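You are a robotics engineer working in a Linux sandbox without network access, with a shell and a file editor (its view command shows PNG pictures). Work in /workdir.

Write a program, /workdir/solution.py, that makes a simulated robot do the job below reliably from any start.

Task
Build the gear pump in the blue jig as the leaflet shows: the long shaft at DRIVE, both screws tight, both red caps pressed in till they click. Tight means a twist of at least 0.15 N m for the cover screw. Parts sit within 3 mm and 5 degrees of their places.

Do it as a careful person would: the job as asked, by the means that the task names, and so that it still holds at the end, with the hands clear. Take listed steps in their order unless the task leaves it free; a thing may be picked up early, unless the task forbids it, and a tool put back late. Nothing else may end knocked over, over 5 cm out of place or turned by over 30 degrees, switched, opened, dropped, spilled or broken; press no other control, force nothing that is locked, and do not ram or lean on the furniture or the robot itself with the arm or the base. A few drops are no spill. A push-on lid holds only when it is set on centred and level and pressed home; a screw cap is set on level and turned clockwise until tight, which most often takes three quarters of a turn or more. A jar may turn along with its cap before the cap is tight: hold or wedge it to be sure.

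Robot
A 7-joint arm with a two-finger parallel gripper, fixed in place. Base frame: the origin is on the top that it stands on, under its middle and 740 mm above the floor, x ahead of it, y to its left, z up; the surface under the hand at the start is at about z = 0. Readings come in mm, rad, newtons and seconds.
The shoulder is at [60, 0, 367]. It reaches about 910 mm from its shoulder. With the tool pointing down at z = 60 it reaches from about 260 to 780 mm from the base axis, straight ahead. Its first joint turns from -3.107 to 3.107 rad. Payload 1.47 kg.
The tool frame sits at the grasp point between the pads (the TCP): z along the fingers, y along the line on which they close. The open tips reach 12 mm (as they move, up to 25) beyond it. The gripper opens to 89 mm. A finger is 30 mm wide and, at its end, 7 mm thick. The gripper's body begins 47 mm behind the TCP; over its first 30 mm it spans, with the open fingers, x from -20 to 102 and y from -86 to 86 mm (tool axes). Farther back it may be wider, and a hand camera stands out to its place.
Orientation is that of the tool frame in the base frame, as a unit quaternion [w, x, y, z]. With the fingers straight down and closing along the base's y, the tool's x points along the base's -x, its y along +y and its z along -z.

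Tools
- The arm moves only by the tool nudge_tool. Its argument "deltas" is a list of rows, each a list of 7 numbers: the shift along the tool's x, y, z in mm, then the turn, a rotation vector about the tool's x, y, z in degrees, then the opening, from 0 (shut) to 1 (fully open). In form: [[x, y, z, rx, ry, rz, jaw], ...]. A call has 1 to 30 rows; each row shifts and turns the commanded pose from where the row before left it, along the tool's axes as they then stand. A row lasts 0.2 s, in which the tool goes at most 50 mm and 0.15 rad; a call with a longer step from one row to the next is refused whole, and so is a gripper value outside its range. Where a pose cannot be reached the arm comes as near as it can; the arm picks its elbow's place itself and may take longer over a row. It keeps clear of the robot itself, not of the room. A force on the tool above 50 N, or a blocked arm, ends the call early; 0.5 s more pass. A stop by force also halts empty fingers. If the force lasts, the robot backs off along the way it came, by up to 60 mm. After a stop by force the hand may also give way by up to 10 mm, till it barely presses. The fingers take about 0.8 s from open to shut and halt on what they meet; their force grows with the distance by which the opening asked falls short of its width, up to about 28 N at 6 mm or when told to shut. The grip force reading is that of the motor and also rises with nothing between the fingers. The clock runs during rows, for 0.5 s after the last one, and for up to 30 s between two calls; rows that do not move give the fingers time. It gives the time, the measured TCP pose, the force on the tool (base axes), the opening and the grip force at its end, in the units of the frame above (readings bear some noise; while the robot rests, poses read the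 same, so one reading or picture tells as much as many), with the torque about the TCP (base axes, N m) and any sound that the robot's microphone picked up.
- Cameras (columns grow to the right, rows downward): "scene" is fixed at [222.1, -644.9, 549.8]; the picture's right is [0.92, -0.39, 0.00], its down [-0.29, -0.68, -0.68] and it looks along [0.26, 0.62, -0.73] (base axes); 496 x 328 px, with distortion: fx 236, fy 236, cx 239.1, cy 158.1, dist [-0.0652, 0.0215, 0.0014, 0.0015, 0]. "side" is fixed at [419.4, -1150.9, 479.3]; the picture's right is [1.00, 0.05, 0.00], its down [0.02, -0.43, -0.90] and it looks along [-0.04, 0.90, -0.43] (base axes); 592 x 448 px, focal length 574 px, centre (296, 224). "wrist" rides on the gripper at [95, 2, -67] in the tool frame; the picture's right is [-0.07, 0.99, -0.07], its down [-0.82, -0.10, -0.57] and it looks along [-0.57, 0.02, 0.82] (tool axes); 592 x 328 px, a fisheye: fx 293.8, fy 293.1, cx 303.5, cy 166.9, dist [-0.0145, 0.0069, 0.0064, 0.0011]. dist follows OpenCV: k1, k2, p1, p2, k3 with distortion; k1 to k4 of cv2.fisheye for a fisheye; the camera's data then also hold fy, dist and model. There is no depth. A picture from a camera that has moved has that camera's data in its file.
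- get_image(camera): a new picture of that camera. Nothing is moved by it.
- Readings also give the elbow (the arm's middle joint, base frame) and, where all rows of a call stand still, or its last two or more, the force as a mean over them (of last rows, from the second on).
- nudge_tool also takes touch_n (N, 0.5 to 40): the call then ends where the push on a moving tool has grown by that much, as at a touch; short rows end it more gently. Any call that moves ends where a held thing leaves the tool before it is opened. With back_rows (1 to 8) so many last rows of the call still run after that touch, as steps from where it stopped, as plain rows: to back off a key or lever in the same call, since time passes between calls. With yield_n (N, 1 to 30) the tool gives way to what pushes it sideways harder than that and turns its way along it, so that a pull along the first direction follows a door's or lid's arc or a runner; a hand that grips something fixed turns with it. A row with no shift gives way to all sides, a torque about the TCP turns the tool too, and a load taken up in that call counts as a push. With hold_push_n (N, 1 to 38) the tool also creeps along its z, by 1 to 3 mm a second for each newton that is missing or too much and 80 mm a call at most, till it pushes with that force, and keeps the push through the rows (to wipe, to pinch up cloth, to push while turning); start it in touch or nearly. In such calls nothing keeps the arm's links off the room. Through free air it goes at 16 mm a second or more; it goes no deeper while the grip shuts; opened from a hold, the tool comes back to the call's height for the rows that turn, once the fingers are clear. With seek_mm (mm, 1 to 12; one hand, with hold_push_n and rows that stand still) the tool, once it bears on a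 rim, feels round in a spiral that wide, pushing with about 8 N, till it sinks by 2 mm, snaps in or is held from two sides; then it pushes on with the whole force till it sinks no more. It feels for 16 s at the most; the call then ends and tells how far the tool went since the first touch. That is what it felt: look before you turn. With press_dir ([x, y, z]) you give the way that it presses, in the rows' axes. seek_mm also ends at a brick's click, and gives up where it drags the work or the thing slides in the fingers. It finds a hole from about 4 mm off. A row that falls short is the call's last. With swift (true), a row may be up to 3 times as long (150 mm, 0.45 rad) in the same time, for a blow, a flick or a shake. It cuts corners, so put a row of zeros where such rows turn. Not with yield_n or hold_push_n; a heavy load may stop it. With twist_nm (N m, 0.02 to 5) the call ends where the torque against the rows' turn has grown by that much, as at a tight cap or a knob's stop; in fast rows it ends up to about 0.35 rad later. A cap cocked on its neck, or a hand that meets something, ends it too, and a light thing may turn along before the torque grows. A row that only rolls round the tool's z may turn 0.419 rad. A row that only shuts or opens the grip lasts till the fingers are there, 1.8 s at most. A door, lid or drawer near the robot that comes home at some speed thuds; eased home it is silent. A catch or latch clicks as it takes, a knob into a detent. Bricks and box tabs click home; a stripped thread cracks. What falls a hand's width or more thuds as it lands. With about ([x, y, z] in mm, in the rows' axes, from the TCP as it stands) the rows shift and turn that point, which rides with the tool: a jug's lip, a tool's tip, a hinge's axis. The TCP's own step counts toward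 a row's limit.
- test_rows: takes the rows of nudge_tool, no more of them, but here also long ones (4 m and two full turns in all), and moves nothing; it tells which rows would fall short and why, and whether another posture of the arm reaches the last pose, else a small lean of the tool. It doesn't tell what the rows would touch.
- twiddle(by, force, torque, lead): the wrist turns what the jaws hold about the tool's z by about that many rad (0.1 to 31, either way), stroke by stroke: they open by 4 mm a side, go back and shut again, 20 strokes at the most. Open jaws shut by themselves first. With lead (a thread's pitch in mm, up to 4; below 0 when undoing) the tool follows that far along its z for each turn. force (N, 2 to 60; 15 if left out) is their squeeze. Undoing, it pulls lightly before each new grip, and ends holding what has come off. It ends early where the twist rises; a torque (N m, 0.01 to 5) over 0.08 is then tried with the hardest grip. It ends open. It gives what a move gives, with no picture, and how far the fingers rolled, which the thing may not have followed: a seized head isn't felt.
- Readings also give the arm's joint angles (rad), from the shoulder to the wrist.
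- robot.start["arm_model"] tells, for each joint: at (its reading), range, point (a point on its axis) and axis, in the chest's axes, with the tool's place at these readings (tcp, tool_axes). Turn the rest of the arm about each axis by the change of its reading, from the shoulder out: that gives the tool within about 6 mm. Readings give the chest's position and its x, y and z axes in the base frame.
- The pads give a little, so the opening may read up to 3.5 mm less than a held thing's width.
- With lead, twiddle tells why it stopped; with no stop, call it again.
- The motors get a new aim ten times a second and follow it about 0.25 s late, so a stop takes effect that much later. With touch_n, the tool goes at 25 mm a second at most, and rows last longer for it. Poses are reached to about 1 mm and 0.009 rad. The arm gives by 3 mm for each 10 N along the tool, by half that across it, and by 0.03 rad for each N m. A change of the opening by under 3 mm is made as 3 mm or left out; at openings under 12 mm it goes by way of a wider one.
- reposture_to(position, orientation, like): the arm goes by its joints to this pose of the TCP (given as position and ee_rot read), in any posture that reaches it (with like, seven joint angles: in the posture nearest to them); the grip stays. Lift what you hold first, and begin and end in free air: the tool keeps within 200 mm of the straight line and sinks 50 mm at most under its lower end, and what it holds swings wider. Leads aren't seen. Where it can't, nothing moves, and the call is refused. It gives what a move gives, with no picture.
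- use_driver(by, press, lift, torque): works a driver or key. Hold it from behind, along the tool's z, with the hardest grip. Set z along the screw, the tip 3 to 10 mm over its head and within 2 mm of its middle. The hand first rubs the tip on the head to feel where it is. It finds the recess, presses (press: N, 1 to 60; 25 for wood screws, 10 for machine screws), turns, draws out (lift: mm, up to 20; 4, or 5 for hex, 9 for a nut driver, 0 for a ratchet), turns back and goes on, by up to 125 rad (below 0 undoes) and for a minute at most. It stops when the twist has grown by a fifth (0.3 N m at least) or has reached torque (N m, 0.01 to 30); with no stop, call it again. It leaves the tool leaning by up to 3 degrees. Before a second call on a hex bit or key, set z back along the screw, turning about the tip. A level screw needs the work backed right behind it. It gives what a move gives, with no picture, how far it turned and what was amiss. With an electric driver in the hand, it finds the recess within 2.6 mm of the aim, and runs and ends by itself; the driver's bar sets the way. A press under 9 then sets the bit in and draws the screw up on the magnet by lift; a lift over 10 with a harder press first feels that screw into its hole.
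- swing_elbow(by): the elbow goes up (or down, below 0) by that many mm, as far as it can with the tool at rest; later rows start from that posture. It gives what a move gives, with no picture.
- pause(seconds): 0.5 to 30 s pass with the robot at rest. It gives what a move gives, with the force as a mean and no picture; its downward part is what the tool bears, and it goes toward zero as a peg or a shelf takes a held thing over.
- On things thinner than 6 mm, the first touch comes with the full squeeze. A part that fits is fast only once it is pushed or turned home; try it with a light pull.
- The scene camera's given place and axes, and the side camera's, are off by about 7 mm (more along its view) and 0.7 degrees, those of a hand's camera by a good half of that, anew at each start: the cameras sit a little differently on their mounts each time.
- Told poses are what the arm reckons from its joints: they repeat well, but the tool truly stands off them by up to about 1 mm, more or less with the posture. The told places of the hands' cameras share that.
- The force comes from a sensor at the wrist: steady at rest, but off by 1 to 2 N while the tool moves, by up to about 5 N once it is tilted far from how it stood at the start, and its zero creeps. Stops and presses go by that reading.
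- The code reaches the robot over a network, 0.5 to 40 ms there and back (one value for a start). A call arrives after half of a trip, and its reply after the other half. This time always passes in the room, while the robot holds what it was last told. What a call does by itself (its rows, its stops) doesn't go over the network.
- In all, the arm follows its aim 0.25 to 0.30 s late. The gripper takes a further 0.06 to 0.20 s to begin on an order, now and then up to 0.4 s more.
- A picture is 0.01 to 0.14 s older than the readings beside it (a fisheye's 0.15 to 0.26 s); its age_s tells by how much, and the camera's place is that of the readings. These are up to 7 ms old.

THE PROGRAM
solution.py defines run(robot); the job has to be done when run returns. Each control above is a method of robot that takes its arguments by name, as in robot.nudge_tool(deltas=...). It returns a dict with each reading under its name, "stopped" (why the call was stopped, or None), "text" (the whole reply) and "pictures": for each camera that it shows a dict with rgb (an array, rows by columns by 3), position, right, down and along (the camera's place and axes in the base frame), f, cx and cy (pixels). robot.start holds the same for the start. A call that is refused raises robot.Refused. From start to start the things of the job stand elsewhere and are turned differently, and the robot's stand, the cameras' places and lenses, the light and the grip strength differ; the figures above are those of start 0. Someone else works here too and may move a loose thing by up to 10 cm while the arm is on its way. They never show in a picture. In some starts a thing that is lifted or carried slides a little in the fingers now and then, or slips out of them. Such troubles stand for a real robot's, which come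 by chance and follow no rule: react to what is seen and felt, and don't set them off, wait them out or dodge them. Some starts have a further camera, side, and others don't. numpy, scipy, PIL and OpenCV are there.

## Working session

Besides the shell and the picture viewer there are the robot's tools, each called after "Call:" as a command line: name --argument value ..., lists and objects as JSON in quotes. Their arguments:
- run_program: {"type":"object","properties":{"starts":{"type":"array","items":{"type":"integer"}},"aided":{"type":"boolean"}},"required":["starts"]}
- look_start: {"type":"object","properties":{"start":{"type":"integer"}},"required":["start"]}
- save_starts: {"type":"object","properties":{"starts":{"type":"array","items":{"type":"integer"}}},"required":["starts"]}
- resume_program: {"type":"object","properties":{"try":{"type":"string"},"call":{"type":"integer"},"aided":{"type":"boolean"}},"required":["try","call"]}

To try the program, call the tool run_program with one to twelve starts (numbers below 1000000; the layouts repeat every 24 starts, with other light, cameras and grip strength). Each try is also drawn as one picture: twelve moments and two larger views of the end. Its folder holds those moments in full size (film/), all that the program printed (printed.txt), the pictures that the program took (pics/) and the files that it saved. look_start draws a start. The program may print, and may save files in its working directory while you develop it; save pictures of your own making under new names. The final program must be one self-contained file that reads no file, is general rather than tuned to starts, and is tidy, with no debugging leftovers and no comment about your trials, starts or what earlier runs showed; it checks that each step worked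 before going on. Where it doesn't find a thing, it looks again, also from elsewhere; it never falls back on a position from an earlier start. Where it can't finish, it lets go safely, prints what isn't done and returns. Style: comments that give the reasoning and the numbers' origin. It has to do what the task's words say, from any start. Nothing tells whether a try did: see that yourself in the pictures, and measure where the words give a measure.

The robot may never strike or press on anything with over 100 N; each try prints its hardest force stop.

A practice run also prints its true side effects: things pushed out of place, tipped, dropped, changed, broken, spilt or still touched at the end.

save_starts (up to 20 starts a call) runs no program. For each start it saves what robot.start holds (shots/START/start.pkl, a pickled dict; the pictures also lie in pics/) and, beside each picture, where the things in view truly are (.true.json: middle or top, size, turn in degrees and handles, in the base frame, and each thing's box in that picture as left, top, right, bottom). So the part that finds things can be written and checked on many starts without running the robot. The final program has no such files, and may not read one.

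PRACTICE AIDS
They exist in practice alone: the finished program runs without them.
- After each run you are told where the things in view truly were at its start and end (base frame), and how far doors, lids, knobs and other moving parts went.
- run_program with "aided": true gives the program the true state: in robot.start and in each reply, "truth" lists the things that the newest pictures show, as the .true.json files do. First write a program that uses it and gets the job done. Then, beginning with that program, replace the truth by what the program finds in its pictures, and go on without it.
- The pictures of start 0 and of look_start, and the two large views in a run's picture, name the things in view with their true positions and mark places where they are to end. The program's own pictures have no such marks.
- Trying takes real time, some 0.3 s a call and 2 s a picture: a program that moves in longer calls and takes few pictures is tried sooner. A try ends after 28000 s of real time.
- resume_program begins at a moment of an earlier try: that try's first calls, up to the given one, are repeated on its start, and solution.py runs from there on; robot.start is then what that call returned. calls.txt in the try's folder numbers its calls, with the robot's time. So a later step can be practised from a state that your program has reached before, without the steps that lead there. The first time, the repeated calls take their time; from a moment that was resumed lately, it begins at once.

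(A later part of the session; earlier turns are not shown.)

```bash
cd /workdir && cat src/06_bench.py src/07_looking.py
```

```text
# ---------------------------------------------------------------------------------------------
# What is known about the bench
# ---------------------------------------------------------------------------------------------

# The racks are bolted down beside the jig. In its frame: their tops, and for each kind of part
# its holes as (x, y, bottom, top).
RACKS = [rectangle(130, 320, -35, -5, 12), rectangle(135, 265, -132, -88, 8), rectangle(125, 220, 56, 84, 6)]
KEY_HOLDER = rectangle(282, 338, 55, 95, 40)
KEY_HANDLE = rectangle(272, 348, 64, 86, 111)
GEAR_HOLES = [(170, -110, -4, 8), (230, -110, -4, 8)]
RACK_HOLES = {DOWEL: [(159, -20, -6, 12), (203, -20, -6, 12)], SCREW: [(247, -20, -6, 12), (291, -20, -6, 12)],
              CAP: [(150, 70, -2, 6), (195, 70, -2, 6)], DRIVE_GEAR: GEAR_HOLES, IDLER_GEAR: GEAR_HOLES}

# The plainest come first: what has been recognised is blanked for the rest. The two gears can be
# taken for each other, so they are decided together.
SEARCH_ORDER = [(COVER,), (HOUSING,), (END_PLATE,), (CAP,), (BUSH,), (SCREW,), (DRIVE_GEAR, IDLER_GEAR), (DOWEL,)]


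def grown(corners, margin):
    return corners + margin * sum(unit(corners - np.roll(corners, way, 0)) for way in (-1, 1))


class RackModel:
    """Values: how far the racks' frame is off the jig's in x, y, z and yaw."""
    RIMS = np.vstack([sides(corners, 6, 6) for corners in RACKS])

    def __init__(self, jig):
        self.jig = jig

    def poses(self, values, view):
        return self.jig @ shift(*values[:3]) @ spin("z", values[3]), view.pose

    def edges(self, pose, view):
        return far_sides(self.RIMS, point(inverse(pose), *view.eye))


class Part:
    def __init__(self, kind):
        self.kind = kind
        self.seen = None        # its last Sighting, while it lies loose
        self.seat = None        # its pose in the pump's frame, once it is in the pump
        self.where = None       # where its middle was last seen, put down or lost
        self.tries = 0
        self.doubted = False


class Bench:
    def __init__(self, jig, leaflet):
        self.jig = self.racks = self.pump = jig
        self.leaflet = leaflet
        kinds = [END_PLATE, HOUSING, COVER, DRIVE_GEAR, IDLER_GEAR] + 2 * [BUSH, DOWEL, SCREW, CAP]
        self.parts = [Part(kind) for kind in kinds]

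    @property
    def top(self):
        """A frame on the bench top, under the jig."""
        return raised(self.jig, -JIG_THICKNESS)

    def fixtures(self):
        return ([place(self.jig, corners) for corners in [JIG_OUTLINE] + JIG_STOPS]
                + [place(self.racks, corners) for corners in RACKS + [KEY_HOLDER]])

    def ledges(self):
        """Level tops onto which a part may fall, each as a frame and its half sizes."""
        tops = [(self.jig, JIG_OUTLINE)] + [(self.racks, corners) for corners in RACKS + [KEY_HOLDER]]
        slab = self.top_slab()
        if slab:
            tops.append((self.pump @ slab.seat, Slab.OUTLINE + [0, 0, slab.kind.length]))
        return [(frame @ shift(*corners.mean(0)), *(np.ptp(corners, axis=0)[:2] / 2 + 30)) for frame, corners in tops]

    def holes(self, kind):
        """Where such a part may stand in a hole, each as its spot and the height of the hole's mouth."""
        holes = [(self.racks, hole) for hole in RACK_HOLES.get(kind, [])]
        if kind is CAP and self.top_slab() and self.top_slab().kind is COVER:
            taken = [part.seat[1, 3] for part in self.parts if part.kind is CAP and part.seat is not None]
            holes += [(self.pump, (x, y, 45.3, 52)) for x, y in PORTS if not np.isclose(y, taken).any()]
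        return [(frame @ shift(x, y, bottom), frame[2, 3] + top) for frame, (x, y, bottom, top) in holes]

    def part_obstacles(self, parts):
        return [points for part in parts if part.seen or part.seat is not None
                for points in part.kind.obstacles(part.seen.pose if part.seen else self.pump @ part.seat)]

    def room(self, without=None):
        # The leaflet is a flight of steps up its slope; its prop reaches 195 mm back.
        leaflet = [place(self.leaflet, rectangle(-214, 214, y, 195, min(268, (y + 9) * np.tan(np.radians(62)))))
                   for y in range(-3, 140, 6)]
        parts = self.part_obstacles([part for part in self.parts if part is not without])
        return HeightMap(self.top[2, 3], STAND + self.fixtures() + [place(self.racks, KEY_HANDLE)] + leaflet + parts)

    def prepare(self, view):
        """Blanks the leaflet, whose drawings look like parts, and learns the colours."""
        view.blank(place(self.leaflet, LEAFLET * 1.03 - [0, 4, 0]))
        for height in (0, -10, -22):
            view.blank(place(raised(self.racks, height), grown(KEY_HANDLE, 2)))
        points = place(self.top, block((-330, 480), (-215, 260), (0.5, 0.5), 10))
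        view.learn_materials(points[self.room().above(points, 8) > 0])
        return view

    def top_slab(self):
        return max((part for part in self.parts if part.seat is not None and isinstance(part.kind, Slab)),
                   key=lambda part: part.seat[2, 3], default=None)

    def find_pump(self, views):
        """The pump can shift by a millimetre in the jig. Tells whether its top was made out."""
        slab = self.top_slab()
        seen = Sighting(views, slab.kind, self.pump @ slab.seat, reaches=(6, 3, 1.5))
        pump = seen.fitted @ inverse(slab.seat)
        found = seen.quality > 0.4 and np.abs(untwist(inverse(self.jig) @ pump)).max() < 4
        if found:
            self.pump = raised(pump, self.jig[2, 3] - pump[2, 3])
        return found

    def recognise(self, views, parts, frame, half_x, half_y):
        """Looks for these loose parts in a patch of the bench. Those that are not there count as lost."""
        for part in parts:
            part.seen = None
        rest = [view.copy() for view in views]
        for view, corners in itertools.product(rest, self.fixtures()):
            for drop in np.arange(0, corners[0, 2] - frame[2, 3] - 0.5, 3):
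                view.blank(grown(corners, 1.5) - [0, 0, drop])
        plan = Plan(rest, frame, half_x, half_y)
        for kinds in SEARCH_ORDER:
            wanted = [part for part in parts if part.kind in kinds]
            if not wanted:
                continue
            for view, points in itertools.product(rest, self.part_obstacles(self.parts)):
                if points[:, 2].max() > frame[2, 3] + 1:
                    view.cover(np.maximum(points, [-np.inf, -np.inf, frame[2, 3]]), 2)
            options = {kind: self.sightings(kind, views, plan) for kind in {part.kind for part in wanted}}
            choices = [choice for choice in itertools.product(*[options[part.kind] + [None] for part in wanted])
                       if not any(a and b and a.overlaps(b) for a, b in itertools.combinations(choice, 2))]
            best = max(choices, key=lambda choice: sum(seen.evidence for seen in choice if seen))
            for part, seen in zip(wanted, best):
                part.seen, part.where = seen, seen.middle if seen else part.where

    def sightings(self, kind, views, plan):
        """Whatever looks like this kind of part, on the bench top or in its rack."""
        x, y = np.meshgrid(plan.xs, plan.ys)
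        free = self.room().above(place(plan.frame, np.stack([x, y, 0 * x + 1], -1)), 2) > 0
        guesses = [(False, spot, tilt, -np.inf) for tilt in kind.rests for spot in plan.search(kind, tilt, free, 3)]
        for spot, mouth in self.holes(kind):
            if (np.abs(point(inverse(plan.frame) @ spot)[:2]) < [plan.xs[-1], plan.ys[-1]]).all():
                guesses += [(True, spot @ spin("z", yaw), 0, mouth) for yaw in kind.yaws(0)[::2]]
        tinted = {racked: [view.tinted(kind.material) for view in (views if racked else plan.views)]
                  for racked in (False, True)}
        found = []
        for racked, spot, tilt, floor in guesses:
            near = nearest_views(tinted[racked], point(spot @ kind.resting(tilt), z=kind.length / 2))
            if near:
                found.append(Sighting(near, kind, spot, tilt, floor))
                found[-1].evidence += racked        # a chance match is far less likely in one given hole
        return [seen for seen in found if seen.evidence > 1.3
                and not any(part.seen and part.seen.overlaps(seen) for part in self.parts)]


# ---------------------------------------------------------------------------------------------
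# Looking around
# ---------------------------------------------------------------------------------------------

class Eye:
    """Takes the wrist camera to where it can see, and keeps the bench up to date."""
    AREA = (70, 420, 290)       # searched for parts, in the jig's frame: middle x, half x, half y

    def __init__(self, arm):
        self.arm = arm
        self.mount = np.eye(4)
        self.bench = None
        self.shut_view = View(arm.robot.start["pictures"]["wrist"])     # the last one with shut jaws
        self.camera = inverse(arm.pose) @ self.shut_view.told

    def picture(self):
        self.arm.run([self.arm.row()])      # a picture is up to 0.26 s old, so the arm must have been still
        picture = self.arm.robot.get_image(camera="wrist")["pictures"]["wrist"]
        view = View(picture, self.mount, (self.arm.pose, self.arm.width))
        if self.arm.width < 1:
            self.shut_view = view.copy()
        return self.bench.prepare(view) if self.bench else view

    def aims(self, target, distance, turn=0, lean=-15, roll=0, angle=22):
        """Tool poses that show the target, and how far each is from the one asked for.

        The turn counts from the heading toward the shoulder, which keeps the last joint mid-range.
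        The target is seen at that angle from the tool's z; the fingertips come into view at 46.
        """
        turns, leans, rolls, extra = combinations(range(-180, 180, 30), range(-24, 37, 12), (-15, 0, 15),
                                                  (0, 25, 50, 80, 120, 170))
        ray = point(spin("y", -angle), z=1)
        poses = (shift(*target) @ facing(bearing(self.arm.chain.shoulder - target) + turn + turns)
                 @ spin("x", roll + rolls) @ spin("y", -lean - leans)
                 @ shift(*(-point(self.camera) - ray * (distance + extra)[:, None]).T))
        return poses, np.abs(turns) / 40 + np.abs(leans) / 9 + np.abs(rolls) / 9 + extra / 30

    def visit(self, room, poses, costs):
        """A picture from the cheapest of the poses that the arm can take, or None."""
        order = np.argsort(costs)
        order = order[np.isfinite(costs[order]) & self.arm.within_reach(poses[order])]
        for k in order[:600]:
            if self.arm.headroom(room, poses[k], 0) > Arm.MARGIN and self.arm.posture_for(room, poses[k]) is not None:
                try:
                    self.arm.travel(room, poses[k], 0)
                    return self.picture()
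                except NoWay:
                    continue
        return None

    def look(self, room, target, *aim):
        return self.visit(room, *self.aims(target, *aim))

    def find_jig(self):
        """The jig's rough pose, and a picture of it from high above."""
        unknown = HeightMap(268, STAND)     # so far, anything may be as tall as the leaflet
        patches = [patch for picture in self.arm.robot.start["pictures"].values() for patch in blue_patches(View(picture))]
        targets = [point(pose) for _, pose in sorted(patches, key=lambda patch: patch[0])[:3]]
        targets += [point(spin("z", angle), 450) for angle in (0, -45, 45, -90, 90)]
        for target in targets:
            view = self.look(unknown, target, 400, 0, -20)
            for misfit, pose in blue_patches(view) if view else []:
                marks = [mark_yellowness(view, pose @ spin("z", yaw)) for yaw in (0, 180)]
                if misfit < 0.45 and abs(marks[0] - marks[1]) > 0.4:
                    return pose @ spin("z", 180 * np.argmax(marks)), view
        raise CannotFinish("the jig was not found")

    def set_up(self):
        """Finds the jig and the leaflet. Pictures of the jig from five sides also give the camera's mount."""
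        jig, view = self.find_jig()
        views = [view]
        for x in (0, 200, -200):
            views += filter(None, [self.look(HeightMap(268, STAND), point(jig, x, 130), 420, 0, -25)])
            leaflet, score = find_leaflet(views, raised(jig, -JIG_THICKNESS))
            if score > 0.3:
                break
        else:
            raise CannotFinish("the leaflet was not found, so the arm cannot keep clear of it")
        # The jig's height is still open by a centimetre, and no part stands higher than 68 mm.
        room = HeightMap(80, Bench(raised(jig, 8), leaflet @ shift(0, -15, 8)).room().obstacles)
        aims = ((210, 100, -10, 0, 24), (230, 40, -32, 0, 16), (210, 0, -15, 12, 22), (210, -40, 8, 0, 26),
                (210, -110, -15, 0, 20))
        close = list(filter(None, [self.look(room, point(jig), *aim) for aim in aims]))
        values, share = fit_edges(close, JigModel(), np.r_[point(jig), heading_of(jig), np.zeros(6)],
                                  [20, 20, 10, 5, 4, 4, 4, 0.5, 0.5, 0.5], (10, 7, 4, 3, 2, 1.5))
        if share < 0.6:
            raise Setback("the pictures of the jig do not agree")
        jig, self.mount = shift(*values[:3]) @ spin("z", values[3]), twist(values[4:])
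        for view in views:
            view.pose = view.told @ self.mount
        self.bench = Bench(jig, find_leaflet(views + close, raised(jig, -JIG_THICKNESS))[0])

    def shown(self, room, cameras, cells):
        """Which cells of the bench each camera pose would show steeply, with room for a whole part."""
        local = place(inverse(cameras), cells)
        clear = cv2.erode(self.shut_view.clear, np.ones((45, 45)))
        rays = point(cameras)[:, None] - cells
        good = View.sample(clear, self.shut_view.project(local, np.eye(4)), cv2.INTER_NEAREST) > 0
        good &= (unit(rays)[..., 2] > 0.83) & (np.linalg.norm(rays, axis=-1) < 400)
        which, where = np.nonzero(good)
        good[which, where] = ~room.hides(cells[where], point(cameras)[which])
        return good

    def sweep(self, frame, half_x, half_y, turn):
        """Pictures of a patch of the bench, each from where it adds the most that has not been seen."""
        room = self.bench.room()
        safe = HeightMap(room.table + 70, room.obstacles)       # parts may stand anywhere
        cells = place(frame, block((-half_x + 25, half_x - 25), (-half_y + 25, half_y - 25), (8, 8), 22))
        cells = cells[room.above(cells, 5) > 0]
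        poses, costs = [], []
        for target in place(frame, block((-half_x + 70, half_x - 70), (-half_y + 70, half_y - 70), (0, 0), 70)):
            turns, leans = combinations(range(-180, 180, 45), (-28, -14, 0))
            hands = facing(bearing(self.arm.chain.shoulder - target) + turn + turns, leans)
            poses.append(shift(*target) @ hands @ shift(*-point(self.camera) - point(spin("y", -28), z=285)))
            costs.append(np.abs(turns) / 300)
        poses, costs = np.concatenate(poses), np.concatenate(costs)
        shown = self.shown(room, poses @ self.camera, cells)
        views, unseen = [], np.ones(len(cells), bool)
        for _ in range(16):
            gains = shown[:, unseen].sum(1)
            way = np.linalg.norm(point(poses) - point(self.arm.pose), axis=1) / 500
            view = self.visit(safe, poses, np.where(gains > 3, costs + way - np.log(gains + 1), np.inf))
            if view is None:
                break
            views.append(view)
            unseen &= ~self.shown(room, (self.arm.pose @ self.camera)[None], cells)[0]
        return views

    def loose_parts(self):
        return [part for part in self.bench.parts if part.seat is None]

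    def survey(self, turn=0):
        """Finds all the loose parts anew."""
        bench = self.bench
        frame = bench.top @ shift(self.AREA[0], 0, 0)
        views = self.sweep(frame, *self.AREA[1:], turn)
        model = RackModel(bench.jig)
        values, share = fit_edges(views, model, np.zeros(4), [2, 2, 0.02, 0.5], (5, 3, 1.5))
        if share < 0.4:
            raise Setback("the racks were not found beside the jig")
        bench.racks = model.poses(values, views[0])[0]
        bench.recognise(views, self.loose_parts(), frame, *self.AREA[1:])

    def lost_parts(self):
        return [part for part in self.loose_parts() if not part.seen]

    def search_near(self, centre):
        """Looks for lost parts round a point: on the bench top, and on whatever they may have fallen onto."""
        bench, half = self.bench, 170
        frame = shift(*centre[:2], bench.top[2, 3])
        views = self.sweep(frame, half, half, 0)
        for patch in [(frame, half, half)] + bench.ledges() if views else []:
            bench.recognise(views, self.lost_parts(), *patch)
        for part in self.lost_parts():
            if part.where is not None and np.linalg.norm((part.where - centre)[:2]) < 60:
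                part.where = None

    def find(self, kind):
        """A loose part of this kind, just seen from close by, as are its neighbours."""
        bench, turns = self.bench, [0, 70, -70]
        for _ in range(8):
            known = [part for part in self.loose_parts() if part.kind is kind and part.where is not None]
            if not known:
                if not turns:
                    break
                self.survey(turns.pop(0))
                continue
            # Of two alike, one that stands is the easier to take, unless it has already given trouble.
            target = min(known, key=lambda part: part.tries // 3 + 0.5 * bool(part.seen and part.seen.tilt > 20)
                         + np.linalg.norm(part.where - point(self.arm.pose)) / 3000)
            target.tries += 1
            centre = target.where
            near = [part for part in self.loose_parts()
                    if part.where is not None and np.linalg.norm((part.where - centre)[:2]) < 60]
            views = self.close_views(centre + [0, 0, 5], bench.room(target))
            level = target.seen.spot[2, 3] if target.seen and target.seen.floor == -np.inf else bench.top[2, 3]
            bench.recognise(views, near, shift(*centre[:2], level), 100, 100)
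            found = [part for part in near if part.kind is kind and part.seen and np.linalg.norm(part.where - centre) < 25]
            if any(not part.seen for part in near):
                self.search_near(centre)
            if found:
                return min(found, key=lambda part: np.linalg.norm(part.where - centre))
        raise CannotFinish(f"no {kind.name} was found")

    def inspect(self, part):
        """Looks down on the pump, notes how it now lies and tells whether the part shows in its seat."""
        bench, slab = self.bench, self.bench.top_slab()
        top = point(bench.pump @ slab.seat, z=slab.kind.length)
        turn = np.clip(wrap(heading_of(self.arm.pose) - bearing(self.arm.chain.shoulder - top)), -60, 60)
        view = self.look(bench.room(), top, 165, turn, -18)
        if not view:
            raise Setback("the camera cannot get over the pump")
        if not bench.find_pump([view]):
            if part is slab:
                return False
            raise Setback("the pump cannot be made out")
        if part is slab or part.kind in (DOWEL, SCREW):     # those two are better felt than seen
            return True
        spots = bench.pump @ shift(*point(part.seat)) @ spin("z", part.kind.yaws(0))
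        seen = max((Sighting([view.tinted(part.kind.material)], part.kind, spot, 0, top[2] - 2, (2, 1.5)) for spot in spots),
                   key=lambda seen: seen.quality)
        part.seat = shift(*point(part.seat)) @ spin("z", heading_of(inverse(bench.pump) @ seen.pose))
        return seen.quality > 0.25

    def close_views(self, target, room):
        """Two pictures from close by, some 35 degrees apart, so that heights show too."""
        views, turn = [], 0
        for roll in (-17, 17):
            poses, costs = self.aims(target, 175, turn, -15, roll)
            eyes = point(poses @ self.camera)
            costs += 5 * room.hides(target + circle(0, 0, 2, 9, 6), eyes[:, None]).mean(1)
            for view in views:
                apart = np.degrees(np.arccos(np.clip(unit(eyes - target) @ unit(view.eye - target), -1, 1)))
                costs += np.maximum(0, 28 - apart) / 4
            views += filter(None, [self.visit(self.bench.room(), poses, costs)])
            turn = heading_of(self.arm.pose) - bearing(self.arm.chain.shoulder - target)
        if not views:
            raise Setback("the camera cannot get near enough")
        return views
```

```bash
cd /workdir && cat src/08_grips.py src/09_job.py
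```

```text
# ---------------------------------------------------------------------------------------------
# Choosing grips
# ---------------------------------------------------------------------------------------------
# A grip is the tool's pose in the part's frame. Costs are rough marks for risk; only their order
# matters.

LEANS = (-86, 29)       # beyond these the wrist or the camera comes down onto the bench
RELEASE = 7             # the jaws let go by opening this much wider than the part

Hold = namedtuple("Hold", "width grips costs fit_to_insert")
# Short is how far above its goal a part may be let go; step is the one whose seat the goal is, if any.
Goals = namedtuple("Goals", "poses costs short step")
Move = namedtuple("Move", "pose grip width opening goal short step")


def lean_of(pose):
    return np.degrees(np.arctan2(-pose[..., 2, 0], -pose[..., 2, 2]))


def on_pad(grips, width, points, rim=-1.0):
    """Which points of the part lie within the fingers' outline, grown by the rim. Pads are inset by 1 mm."""
    local = place(inverse(grips), points)
    depth = tip_reach(width) - local[..., 2]
    return (np.abs(local[..., 0]) < 15 + min(rim, 2.5 * rim)) & (depth > -rim) & (depth < 35)


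def slab_holds(kind):
    """Across the width, with the fingers' lowest corner at a height above the underside."""
    along, lean, height = combinations((0, 8, -8, 15, -15, 22, -22, 29, -29), range(-42, 29, 7), (1.5, 4, 8, 12))
    grips = (shift(along, 0, height + 15 * np.abs(np.sin(np.radians(lean)))) @ facing(0, lean)
             @ shift(0, 0, -tip_reach(54)))
    flank = block((-36, 36), (0, 0), (1, kind.length - 1), 2)
    touched = on_pad(grips, 54, flank)
    count = touched.sum(1) + 1e-9
    costs = 80 / count + np.abs(touched @ flank[:, 0] / count) / 6 + (height < 2)
    return [Hold(54, grips[count > 20], costs[count > 20], True)]


def turned_holds(kind, tilt):
    """Across each section at any angle to the axis and, for a part that lies flat, by its two ends."""
    holds = []
    for low, high, radius in kind.sections if tilt > 20 else kind.sections[-1:]:
        anchors = np.arange(high - 7, low + 5, -12) if high - low > 20 else [(low + high) / 2]
        anchor, lean, aside, depth = combinations(anchors, range(-112, 113, 7), range(-12, 13, 2), range(-3, 12))
        width = 2 * radius
        grips = shift(0, 0, anchor) @ facing(0, lean) @ shift(-aside, 0, depth - tip_reach(width))
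        # The pads must reach past the widest line: by 1.5 mm, or on a gear to the next teeth. More is better.
        line = block((0, 0), (0, 0), (low + 0.7, high - 0.7), 0.5)
        covered = np.array([on_pad(grips, width, line + [past, 0, 0]) & on_pad(grips, width, line - [past, 0, 0])
                            for past in (5 if radius > 12 else 1.5) + np.arange(4)])
        touched, contact = covered[0], covered.mean((0, 2)) * (high - low - 1.4) + 1e-9
        good = touched.mean(1) * (high - low - 1.4) > 4.4
        for start, end, wider in kind.sections[kind.sections[:, 2] > radius]:
            out = np.sqrt(wider ** 2 - radius ** 2)
            good &= ~on_pad(grips, width, block((-out, out), (0, 0), (start, end), 3), 1 + wider / 6).any(1)
        off_centre = np.abs((place(inverse(grips), line)[..., 0] * touched).sum(1)) / (touched.sum(1) + 1e-9)
        holds.append(Hold(width, grips[good], (14 / contact + off_centre / 10)[good], high == kind.length))
    if abs(tilt - 90) < 8:
        lean, aside, depth = combinations(range(-42, 29, 7), range(-10, 11, 2), range(1, 10))
        grips = (shift(0, 0, kind.length / 2) @ spin("y", -tilt) @ facing([[90], [-90]], lean)
                 @ shift(-aside, 0, depth - tip_reach(kind.length)))
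        good = on_pad(grips, kind.length, [[0, 0, 0], [0, 0, kind.length]], -1.2).all(-1)
        holds.append(Hold(kind.length, grips[good], np.tile(2 + 3 / depth + np.abs(aside) / 10, (2, 1))[good], False))
    return holds


class Planner:
    """Finds poses for the hand that clear the room and that the arm can take."""
    PLAYS = {5: 0, 3.5: 0.5, 2.5: 1.5, 1.6: 3.5}    # room on either side of a finger, and its cost

    def __init__(self, arm, room):
        self.arm, self.room = arm, room
        # Fingers keep 1.5 mm over things, but only 0.7 over the bench top, which they can feel for.
        self.low = HeightMap(room.table - 0.8, room.obstacles)
        self.reached = {}

    def awkwardness(self, tools):
        turn = wrap(heading_of(tools) - bearing(self.arm.chain.shoulder - point(tools)))
        lean = lean_of(tools)
        allowed = (lean > LEANS[0]) & (lean < LEANS[1]) & self.arm.within_reach(tools)
        return np.where(allowed, np.abs(turn) / 150 + np.abs(lean) / 30, np.inf)

    def reaches(self, tool):
        key = tuple(np.round(np.r_[point(tool) / 40, tool[:3, :3].ravel() * 20]))
        if key not in self.reached:
            self.reached[key] = self.arm.posture_for(self.room, tool, 70) is not None
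        return self.reached[key]

    def finger_room(self, tools, opening, play):
        return self.low.headroom(place(tools, finger_points(opening)), play) - 1.5

    def body_room(self, tools, opening):
        return self.room.headroom(place(tools, body_points(opening)), 8) - 8

    def picks(self, seen, goals):
        """Ways to take the part that clear the room, the best first: (number, pose, grip, width, opening)."""
        kind, tilt = seen.kind, tilt_of(seen.pose)
        holds = slab_holds(kind) if isinstance(kind, Slab) else turned_holds(kind, tilt)
        poses = [seen.pose]
        if kind.reversible and tilt > 20:
            poses.append(seen.pose @ shift(0, 0, kind.length) @ spin("x", 180))
        families, rows = [], []
        for pose, (number, hold) in itertools.product(poses, enumerate(holds)):
            if 20 < tilt < 160:
                rolls = bearing(-pose[2, :3]) + np.array([0, 180])
            else:
                rolls = range(0, 360, 180 if isinstance(kind, Slab) else 9)
            for roll in rolls if hold.fit_to_insert or not goals.step else []:
                tools = pose @ spin("z", roll) @ hold.grips
                costs = hold.costs + 1.2 * self.awkwardness(tools) + np.abs(lean_of(goals.poses[0] @ hold.grips)) / 60
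                usable = np.flatnonzero(np.isfinite(costs) & (np.abs(tools[:, 2, 1]) < 0.02))
                for play, extra in self.PLAYS.items():
                    rows.append(np.c_[costs[usable] + extra, np.full(len(usable), len(families)), usable])
                    families.append((pose, roll, number, play))
        rows = np.vstack(rows)
        rows = rows[np.argsort(rows[:, 0]), 1:].astype(int)
        for first in range(0, min(len(rows), 150000), 3000):
            chunk = rows[first:first + 3000]
            found = {}
            for family in np.unique(chunk[:, 0]):
                pose, roll, number, play = families[family]
                width = holds[number].width
                opening = max(width + 2 * play, 12.5)       # narrower openings go by way of wider ones
                ranks = np.flatnonzero(chunk[:, 0] == family)
                grips = spin("z", roll) @ holds[number].grips[chunk[ranks, 1]]
                for room in (lambda tools: self.finger_room(tools, opening, play),
                             lambda tools: self.finger_room(tools, width, play),
                             lambda tools: self.body_room(tools, opening)):
                    clear = room(pose @ grips) >= 0
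                    ranks, grips = ranks[clear], grips[clear]
                # Only on the idler, whose teeth must mesh, does it matter from which side it is taken.
                side = roll % Gear.period if kind is IDLER_GEAR else 0
                found.update({rank: ((number, chunk[rank, 1], side), pose, grip, width, opening)
                              for rank, grip in zip(ranks, grips)})
            yield from (found[rank] for rank in sorted(found))

    def placing(self, grip, width, goals):
        """The best of the goals for this grip and how far above it the fingers must stop, or None."""
        tools = goals.poses @ grip
        costs = goals.costs + self.awkwardness(tools)
        usable = np.flatnonzero(np.isfinite(costs))
        usable = usable[self.finger_room(tools[usable], width, 1.6) >= -goals.short]
        options = []
        for play, extra in self.PLAYS.items() if len(usable) else []:
            short = -np.min([self.finger_room(tools[usable], width, play), self.body_room(tools[usable], width + RELEASE),
                             self.finger_room(tools[usable], width + RELEASE, play), np.zeros(len(usable))], 0)
            options += [(costs[k] + extra + gap / 4, k, gap) for k, gap in zip(usable, short) if gap <= goals.short]
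        return next(((goals.poses[k], gap) for _, k, gap in sorted(options) if self.reaches(raised(tools[k], gap))), None)

    def move(self, seen, goals):
        """The best way to take the part and bring it to one of the goals, or None."""
        hopeless = set()
        for number, pose, grip, width, opening in self.picks(seen, goals):
            if number not in hopeless and self.reaches(pose @ grip):
                placing = self.placing(grip, width, goals)
                if placing:
                    return Move(pose, grip, width, opening, *placing, goals.step)
                hopeless.add(number)
        return None

    def touch(self, target):
        """A pose in which the shut fingertips rest on the target point."""
        heading, aside = combinations(range(0, 360, 10), (0, 4, -4, 8, -8))
        tools = shift(*target) @ facing(heading) @ shift(aside, 0, -tip_reach(0))
        options = [(self.awkwardness(tools[k]) + abs(aside[k]) / 4 + extra, k) for play, extra in self.PLAYS.items()
                   for k in np.flatnonzero((self.finger_room(tools, 0, play) > -2) & (self.body_room(tools, 0) > 0))]
        for _, k in sorted(options):
            if self.reaches(tools[k]):
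                return tools[k]
        raise NoWay("the fingers cannot get at the part")

    def strokes(self, target, opening):
        """The widest clockwise stroke of the fingers round a screw: its first pose, and its angle."""
        tools = shift(*target) @ facing(np.arange(0, -360, -5)) @ shift(0, 0, -tip_reach(opening))
        free = (self.finger_room(tools, opening, 1.6) > -1) & (self.body_room(tools, opening) > 0)
        for count in range(24, 5, -1):
            arcs = (np.arange(len(tools))[:, None] + np.arange(count + 1)) % len(tools)
            for arc in sorted(arcs[free[arcs].all(1)], key=lambda arc: self.awkwardness(tools[arc]).max()):
                if self.awkwardness(tools[arc]).max() < 1 and self.reaches(tools[arc[0]]):
                    return tools[arc[0]], 5 * count
        raise NoWay("there is no room to turn the screw")


def free_spots(room, frame, shoulder, count=3):
    """Places on the bench with much room round them, at a handy distance from the shoulder."""
    spots = place(frame, block((-260, 420), (-170, 170), (0, 0), 10))
    free = (room.layer(0) <= room.table + 1).astype(np.uint8)
    space = View.sample(cv2.distanceTransform(free, cv2.DIST_L2, 5), spots[:, :2] - HeightMap.CORNER)
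    merit = np.minimum(space, 75) - np.maximum(0, np.abs(np.linalg.norm((spots - shoulder)[:, :2], axis=1) - 430) - 70) / 4
    merit -= np.linalg.norm(spots - point(frame), axis=1) / 30
    for _ in range(count):
        best = spots[merit.argmax()]
        merit[np.linalg.norm(spots - best, axis=1) < 70] = -np.inf
        yield best


# ---------------------------------------------------------------------------------------------
# Handling one part
# ---------------------------------------------------------------------------------------------

class InHand:
    """A part between the pads. Values: its slide along the tool's x, y and z, its swing about the
    line on which the jaws close, and its turn about its own axis."""

    def __init__(self, kind, tool, grip, width):
        self.kind = kind
        self.pivot = tool @ shift(0, 0, tip_reach(width) - 7)
        self.part = inverse(self.pivot) @ tool @ inverse(grip)

    def poses(self, values, view):
        return self.pivot @ shift(*values[:3]) @ spin("y", values[3]) @ self.part @ spin("z", values[4]), view.pose

    def edges(self, pose, view):
        return self.kind.edges(point(inverse(pose), *view.eye))


def pecks(kind):
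    """Where else to try when a part does not go in, as (x, y, turn). Chamfers take up about 1 mm."""
    near = [(x, y, 0) for x, y, _ in circle(0, 0, 0, 1.2, 6)[[0, 3, 1, 4, 2, 5]]]
    far = [(x, y, 0) for x, y, _ in circle(0, 0, 0, 2.4, 10)]
    if kind is IDLER_GEAR:
        return [(0, 0, 5), (0, 0, -5)] + near + [(0, 0, turn) for turn in (10, 15, -10, -15)] + far
    return near + [(0, 0, 1.8), (0, 0, -1.8)] * isinstance(kind, Slab) + far


class Hand:
    """Takes a part, and puts it into a hole or down again."""

    def __init__(self, arm, eye):
        self.arm, self.eye = arm, eye
        self.part, self.move = None, None

    def hover(self, room, tool, opening, least):
        """The tool's pose lifted to where nothing is near, but at least by so much."""
        return raised(tool, max(least, Arm.MARGIN - self.arm.headroom(room, tool, opening)))

    def take(self, part, move):
        arm, bench = self.arm, self.eye.bench
        tool = move.pose @ move.grip
        above = self.hover(bench.room(), tool, move.opening, 25)
        arm.travel(bench.room(), above, move.opening)
        arm.settle(above)
        self.check_still_there(part)
        # Where the tips must all but touch the bench top, they feel for it first.
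        gap = place(tool, finger_points(move.opening))[:, 2].min() - bench.top[2, 3]
        if gap < 2.5:
            touched = arm.feel(raised(tool, -gap - 2.5), step=4)
            blocked = arm.height > tool[2, 3] - gap + 2
            if not blocked:
                arm.move(raised(arm.pose, gap if touched else gap + 1))
        else:
            blocked = arm.feel(tool, step=5) and arm.height > tool[2, 3] + 1.5
            tool = raised(tool, arm.height - tool[2, 3])
        if blocked:
            raise Setback("the fingers met something on their way down")
        grip = inverse(raised(move.pose, arm.height - tool[2, 3])) @ arm.pose
        arm.jaws(0)
        # The pads give by up to 3.5 mm.
        if not move.width - 3.5 < arm.width < move.width + 1.5:
            width = arm.width
            arm.jaws(move.opening)
            raise Setback(f"the jaws shut to {width:.1f} mm instead of {move.width:.1f}")
        self.part, part.seen = part, None
        self.hold(move._replace(grip=grip))
        # Straight up and gently, since it may stand 18 mm deep in a rack.
        arm.move(raised(arm.pose, 26), step=7)

    def hold(self, move):
        self.move = move
        self.arm.load = place(inverse(move.grip), self.part.kind.skin)

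    def check_still_there(self, part):
        """A last look from just above the grip. It is a poor angle, so it is not heeded twice in a row."""
        view, seen = self.eye.picture(), part.seen
        hidden = self.eye.bench.room(part).hides(seen.middle + circle(0, 0, 0, 4, 6), view.eye).any()
        again = Sighting([view.tinted(part.kind.material)], part.kind, seen.spot, seen.tilt, seen.floor)
        gone = again.quality < 0.25 or np.linalg.norm(again.middle - seen.middle) > 3
        part.doubted = gone and not part.doubted and not (hidden and seen.floor == -np.inf)
        if part.doubted:
            raise Setback("it does not seem to be where it was")

    def check_grip(self, view):
        """Follows the part if it has slid in the fingers."""
        kind, move = self.part.kind, self.move
        views = [view.tinted(kind.material)]
        model = InHand(kind, self.arm.pose, move.grip, move.width)
        spread = [0.4, 0.1, 0.4, 1, 3 if isinstance(kind, Gear) else 0.05]
        values, _ = fit_edges(views, model, np.zeros(5), spread, (6, 3, 2))
        pose = model.poses(values, view)[0]
        if rate(views, model, pose)[0] > 0.35:
            self.hold(move._replace(grip=inverse(pose) @ self.arm.pose))

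    def insert(self):
        """Brings the part over its seat, lowers it in by touch and lets go. Returns its pose in the pump."""
        arm, bench, step = self.arm, self.eye.bench, self.move.step
        seat = inverse(bench.pump) @ self.move.goal
        depth = step.mouth - seat[2, 3]
        arm.travel(bench.room(), self.hover(bench.room(), self.move.goal @ self.move.grip, self.move.width, depth + 10))
        view = self.eye.picture()
        self.check_grip(view)
        if isinstance(step.kind, Turned):
            for points in step.kind.obstacles(arm.pose @ inverse(self.move.grip)):
                view.cover(points, 3)
            bench.find_pump([view])
        goal = raised(bench.pump @ seat, self.move.short)
        self.lower(goal, depth - self.move.short, step)
        self.let_go()
        return raised(seat, -step.proud)

    def lower(self, goal, depth, step):
        """Lowers the part by that depth to the goal. Wherever it hangs, it is tried a little to the side."""
        arm, grip = self.arm, self.move.grip
        aim, left, least, tries = goal, depth + 1, depth + 3, iter(())
        while True:
            above = raised(aim @ grip, left + 2)
            arm.move(raised(above, max(0, arm.height - above[2, 3])), step=15)
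            if arm.height > above[2, 3] + 3 and not arm.feel(above, step=5):
                arm.settle(above)
            arm.feel(raised(aim @ grip, -1.0 if self.move.short == 0 else 0), step=3, force=min(step.push, 4))
            floor = (goal @ grip)[2, 3]
            left = arm.press(step.push, floor + 0.5) - floor
            if left < step.slack:
                return
            if left < least - 3 or least > depth + 2:
                goal, least, tries = aim, min(left, depth), iter(pecks(step.kind))
            x, y, turn = next(tries, (None,) * 3)
            arm.move(raised(arm.pose, 2.5))
            if x is None:
                raise Setback(f"it hangs {left:.1f} mm above its seat")
            aim, left = shift(x, y, 0) @ goal @ spin("z", turn), left + 0.5

    def lay_down(self):
        """Sets the part on the bench by touch and lets go."""
        arm, bench, move = self.arm, self.eye.bench, self.move
        arm.travel(bench.room(), self.hover(bench.room(), move.goal @ move.grip, move.width, 15))
        self.check_grip(self.eye.picture())
        tool = move.goal @ self.move.grip
        arm.move(raised(tool, 8), step=15)
        if not arm.feel(raised(tool, -8), step=2, force=2.5):
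            raise Setback("the bench top was not felt under the part")
        self.let_go()

    def let_go(self):
        self.part.where = point(self.arm.pose @ inverse(self.move.grip), z=self.part.kind.length / 2)
        self.arm.jaws(self.move.width + RELEASE)
        self.part = None
        self.arm.move(raised(self.arm.pose, 45), step=12)


# ---------------------------------------------------------------------------------------------
# The job
# ---------------------------------------------------------------------------------------------
# In the pump's frame, which is the end plate's:
#   seat    where the part's frame ends up      mouth   the height at which its underside can first catch
#   proud   how far above the seat it stands when it has merely dropped in
#   push    the most force while it is held     slack   how far short of its depth it may be let go
#   spot    where the fingertips press it home  tamp    and with what force
Step = namedtuple("Step", "kind seat mouth proud push slack spot tamp")

STEPS = (
    [Step(END_PLATE, (0, 0, 0), 10, 0, 8, 3, (0, 0, 18), 8)]
    + [Step(BUSH, (x, 0, 4), 18, 0, 14, 2.5, (x, 0, 18), 42) for x in (DRIVE_X, -DRIVE_X)]
    + [Step(DOWEL, (x, y, 4), 18, 0, 20, 9, (x, y, 46), 44) for x, y in Slab.DOWEL_HOLES]
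    + [Step(HOUSING, (0, 0, 18), 46, 0, 12, 3, (0, 19, 36), 12),
       Step(DRIVE_GEAR, (DRIVE_X, 0, 6), 36, 0, 8, 3, (DRIVE_X, 0, 73.6), 10),
       Step(IDLER_GEAR, (-DRIVE_X, 0, 6), 36, 0, 6, 3, (-DRIVE_X, 0, 47.6), 10),
       Step(COVER, (0, 0, 36), 73.6, 0, 14, 3, (-DRIVE_X, 0, 36 + BOSS_TOP), 15)]
    + [Step(SCREW, (x, y, 12), 52, 5, 3, 8, (x, y, 60), 0) for x, y in Slab.SCREW_HOLES]
    # The port on the leaflet's side comes first: the hand has to reach it across the other one.
    + [Step(CAP, (x, y, 44), 52, 1.3, 4, 1.5, (x, y, 64), 42) for x, y in PORTS[::-1]])


def persist(action, what, attempts=3):
    for _ in range(attempts):
        try:
            return action()
        except Setback as trouble:
            print(f"{what}: {trouble}")
    raise CannotFinish(f"{what}: no success in {attempts} attempts")


class Job:
    TIGHT = 0.22        # N m; the task asks for 0.15

    def __init__(self, robot):
        self.arm = Arm(robot)
        self.eye = Eye(self.arm)
        self.hand = Hand(self.arm, self.eye)
        self.placed = {}        # the part that has been put in for a step
        self.done = []

    @property
    def bench(self):
        return self.eye.bench

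    def build(self):
        persist(self.eye.set_up, "finding the jig")
        persist(self.eye.survey, "finding the parts")
        for step in STEPS:
            persist(lambda: self.do(step), step.kind.name, 8)
            self.done.append(step)

    def do(self, step):
        self.clear_hand()
        for _ in range(4):
            if step in self.placed:
                return self.secure(step)
            part = self.eye.find(step.kind)
            self.hand.take(part, self.choose_move(part, step))
            if not self.hand.move.step:
                self.hand.lay_down()
            elif self.hand.move.step is step:
                part.seat = self.hand.insert()
                self.placed[step] = part
            else:
                self.hand.insert()
        raise Setback("it was laid down again and again without coming to lie well")

    def clear_hand(self):
        """After a setback: puts down what is still held, or notes where it was lost."""
        part, move = self.hand.part, self.hand.move
        if part and len(self.arm.load):
            placing = Planner(self.arm, self.bench.room()).placing(move.grip, move.width, self.resting_goals(part.kind, move.pose))
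            if not placing:
                raise Setback("there is nowhere to put the part down")
            self.hand.move = move._replace(goal=placing[0])
            self.hand.lay_down()
        elif part:
            part.where, self.hand.part = np.r_[self.arm.pose[:2, 3], self.bench.jig[2, 3]], None

    def choose_move(self, part, step):
        """Straight into the pump if any grip allows it; else stood up, or laid where there is more room."""
        kind, pose = part.kind, part.seen.pose
        choices = [self.seat_goals(step)]
        if tilt_of(pose) > 20 and (kind is BUSH or isinstance(kind, Gear)):
            # The squat bush settles onto its end from up to 52 degrees.
            choices += [self.resting_goals(kind, spin("y", tilt)) for tilt in ((15, -15, 32, -32) if kind is BUSH else (0,))]
        if tilt_of(pose) > 20 and step is STEPS[-2]:
            # Level fingers may not get past the drive shaft. Stood in the other port, the cap can be taken from above.
            choices.append(self.seat_goals(STEPS[-1]))
        if tilt_of(pose) > 160:
            choices += [self.resting_goals(kind, spin("y", tilt)) for tilt in (120, -120)]
        planner = Planner(self.arm, self.bench.room(part))
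        for goals in choices + [self.resting_goals(kind, pose)]:
            move = planner.move(part.seen, goals)
            if move:
                return move
        raise Setback("no grip was found that clears what stands near")

    def seat_goals(self, step):
        yaws = np.arange(0, 360, step.kind.period if isinstance(step.kind, Slab) or step.kind is IDLER_GEAR else 10.0)
        if step.kind is IDLER_GEAR:
            # A tooth of one gear faces a gap of the other, and they turn opposite ways.
            drive = next(part for part in self.bench.parts if part.kind is DRIVE_GEAR)
            yaws = yaws + Gear.period / 2 - heading_of(drive.seat)
        poses = self.bench.pump @ raised(shift(*step.seat), step.proud) @ spin("z", yaws)
        # It has to be in far enough to stand by itself.
        short = {BUSH: 8.6, DOWEL: 4, IDLER_GEAR: 3, SCREW: 20, CAP: 2.5}.get(step.kind, 0)
        return Goals(poses, np.zeros(len(poses)), short, step)

    def resting_goals(self, kind, pose):
        """Poses at free places on the bench, tilted like this one."""
        room, shoulder = self.bench.room(), self.arm.chain.shoulder
        rest = rigid((0, 0, 0), pose[:3, :3]) @ shift(0, 0, -kind.length / 2)
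        rest = raised(rest, -place(rest, kind.skin)[:, 2].min())
        spots = list(free_spots(room, self.bench.top, shoulder))
        poses = np.concatenate([shift(*spot) @ spin("z", np.arange(0, 360, 15)) @ rest for spot in spots])
        # A lying part is handiest with its top pointing away from the shoulder.
        inward = (poses[:, :2, 2] * unit((shoulder - point(poses))[:, :2])).sum(1)
        costs = np.repeat(np.arange(len(spots)), 24) / 2 + 2 * inward
        clear = room.headroom(place(poses, kind.skin), 12) > -1
        return Goals(poses[clear], costs[clear], 0.5, None)

    def secure(self, step):
        """Presses or screws the part home, and makes sure that it is there."""
        part = self.placed[step]
        self.arm.sounds = ""
        proud = self.tamp(part, step)
        there = -2.5 < proud < step.mouth - step.seat[2] - 1
        if step.kind is SCREW and -2.5 < proud < 9:
            self.tighten(part, step)
            proud = self.tamp(part, step)
        if not self.eye.inspect(part) or not there:
            part.seat, part.where = None, point(self.bench.pump, *step.spot)
            del self.placed[step]
            raise Setback(f"it is not in its seat (felt {proud:+.1f} mm off its height)")
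        if proud > 1.8:
            raise Setback(f"it stands {proud:.1f} mm proud")
        if step.kind is CAP and not self.clicked() and proud > 0.5:
            raise Setback("it has not clicked")

    def clicked(self):
        return "snap" in self.arm.sounds or "click" in self.arm.sounds

    def tamp(self, part, step):
        """Presses on the part with the shut fingertips. Returns how far it then stands above its seat."""
        arm, bench = self.arm, self.bench
        tool = Planner(arm, bench.room(part)).touch(point(bench.pump, *step.spot))
        above = self.hand.hover(bench.room(), tool, 0, 30 if step.kind is SCREW else 20)
        arm.travel(bench.room(), above, 0)
        if not arm.feel(raised(tool, -4), step=3):
            return -4
        lowest = arm.height
        if step.kind is CAP:
            lowest = arm.press(step.tamp, tool[2, 3] - 2, self.clicked)
        elif step.tamp:
            lowest = arm.press(step.tamp, tool[2, 3] + 0.2)
        arm.move(above)
        return lowest - tool[2, 3]

    def tighten(self, part, step):
        """Turns the screw clockwise with the fingers, stroke by stroke, till the wrist feels it tight."""
        arm, opening = self.arm, 20
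        head = point(self.bench.pump, *step.seat[:2], step.mouth + 1.6)
        first, angle = Planner(arm, self.bench.room(part)).strokes(head, opening)
        middle = first @ spin("z", angle / 2)
        above = self.hand.hover(self.bench.room(), middle, opening, 20)
        arm.travel(self.bench.room(), above, opening)
        arm.settle(above)
        if arm.feel(middle, step=4):
            if arm.height > middle[2, 3] + 1:
                raise Setback("the fingers did not get down round its head")
            first = raised(first, 1)
        turned = 0
        while turned < 7 * 360:     # it takes about four turns
            if arm.move(first):
                raise Setback(f"the hand was stopped beside it ({arm.stopped})")
            arm.jaws(0)
            if not 10 < arm.width < 15:
                arm.jaws(opening)
                raise Setback("its head is not between the fingers")
            count = int(np.ceil(angle / 10))
            stopped = arm.run([arm.row((0, 0, 0, 0, 0, angle / count))] * count, twist_nm=self.TIGHT)
            turned += untwist(inverse(first) @ arm.pose)[5]
            arm.jaws(opening)
            if stopped:
                arm.move(middle, above)
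                return
        raise Setback("it does not come tight")

    def retire(self):
        """Leaves the hand empty, open and well above the bench."""
        try:
            persist(self.clear_hand, "putting the part down", 2)
        except CannotFinish:
            self.arm.feel(raised(self.arm.pose, -self.arm.height), step=5)
            self.hand.let_go()
        self.arm.move(raised(self.arm.pose, max(10, 200 - self.arm.height)))
        self.arm.jaws(60)


def run(robot):
    job = Job(robot)
    try:
        job.build()
        print("The pump is built.")
    except CannotFinish as trouble:
        left = [step.kind.name for step in STEPS if step not in job.done]
        print(f"Stopped: {trouble}. Not done: {', '.join(left)}.")
    job.retire()
```

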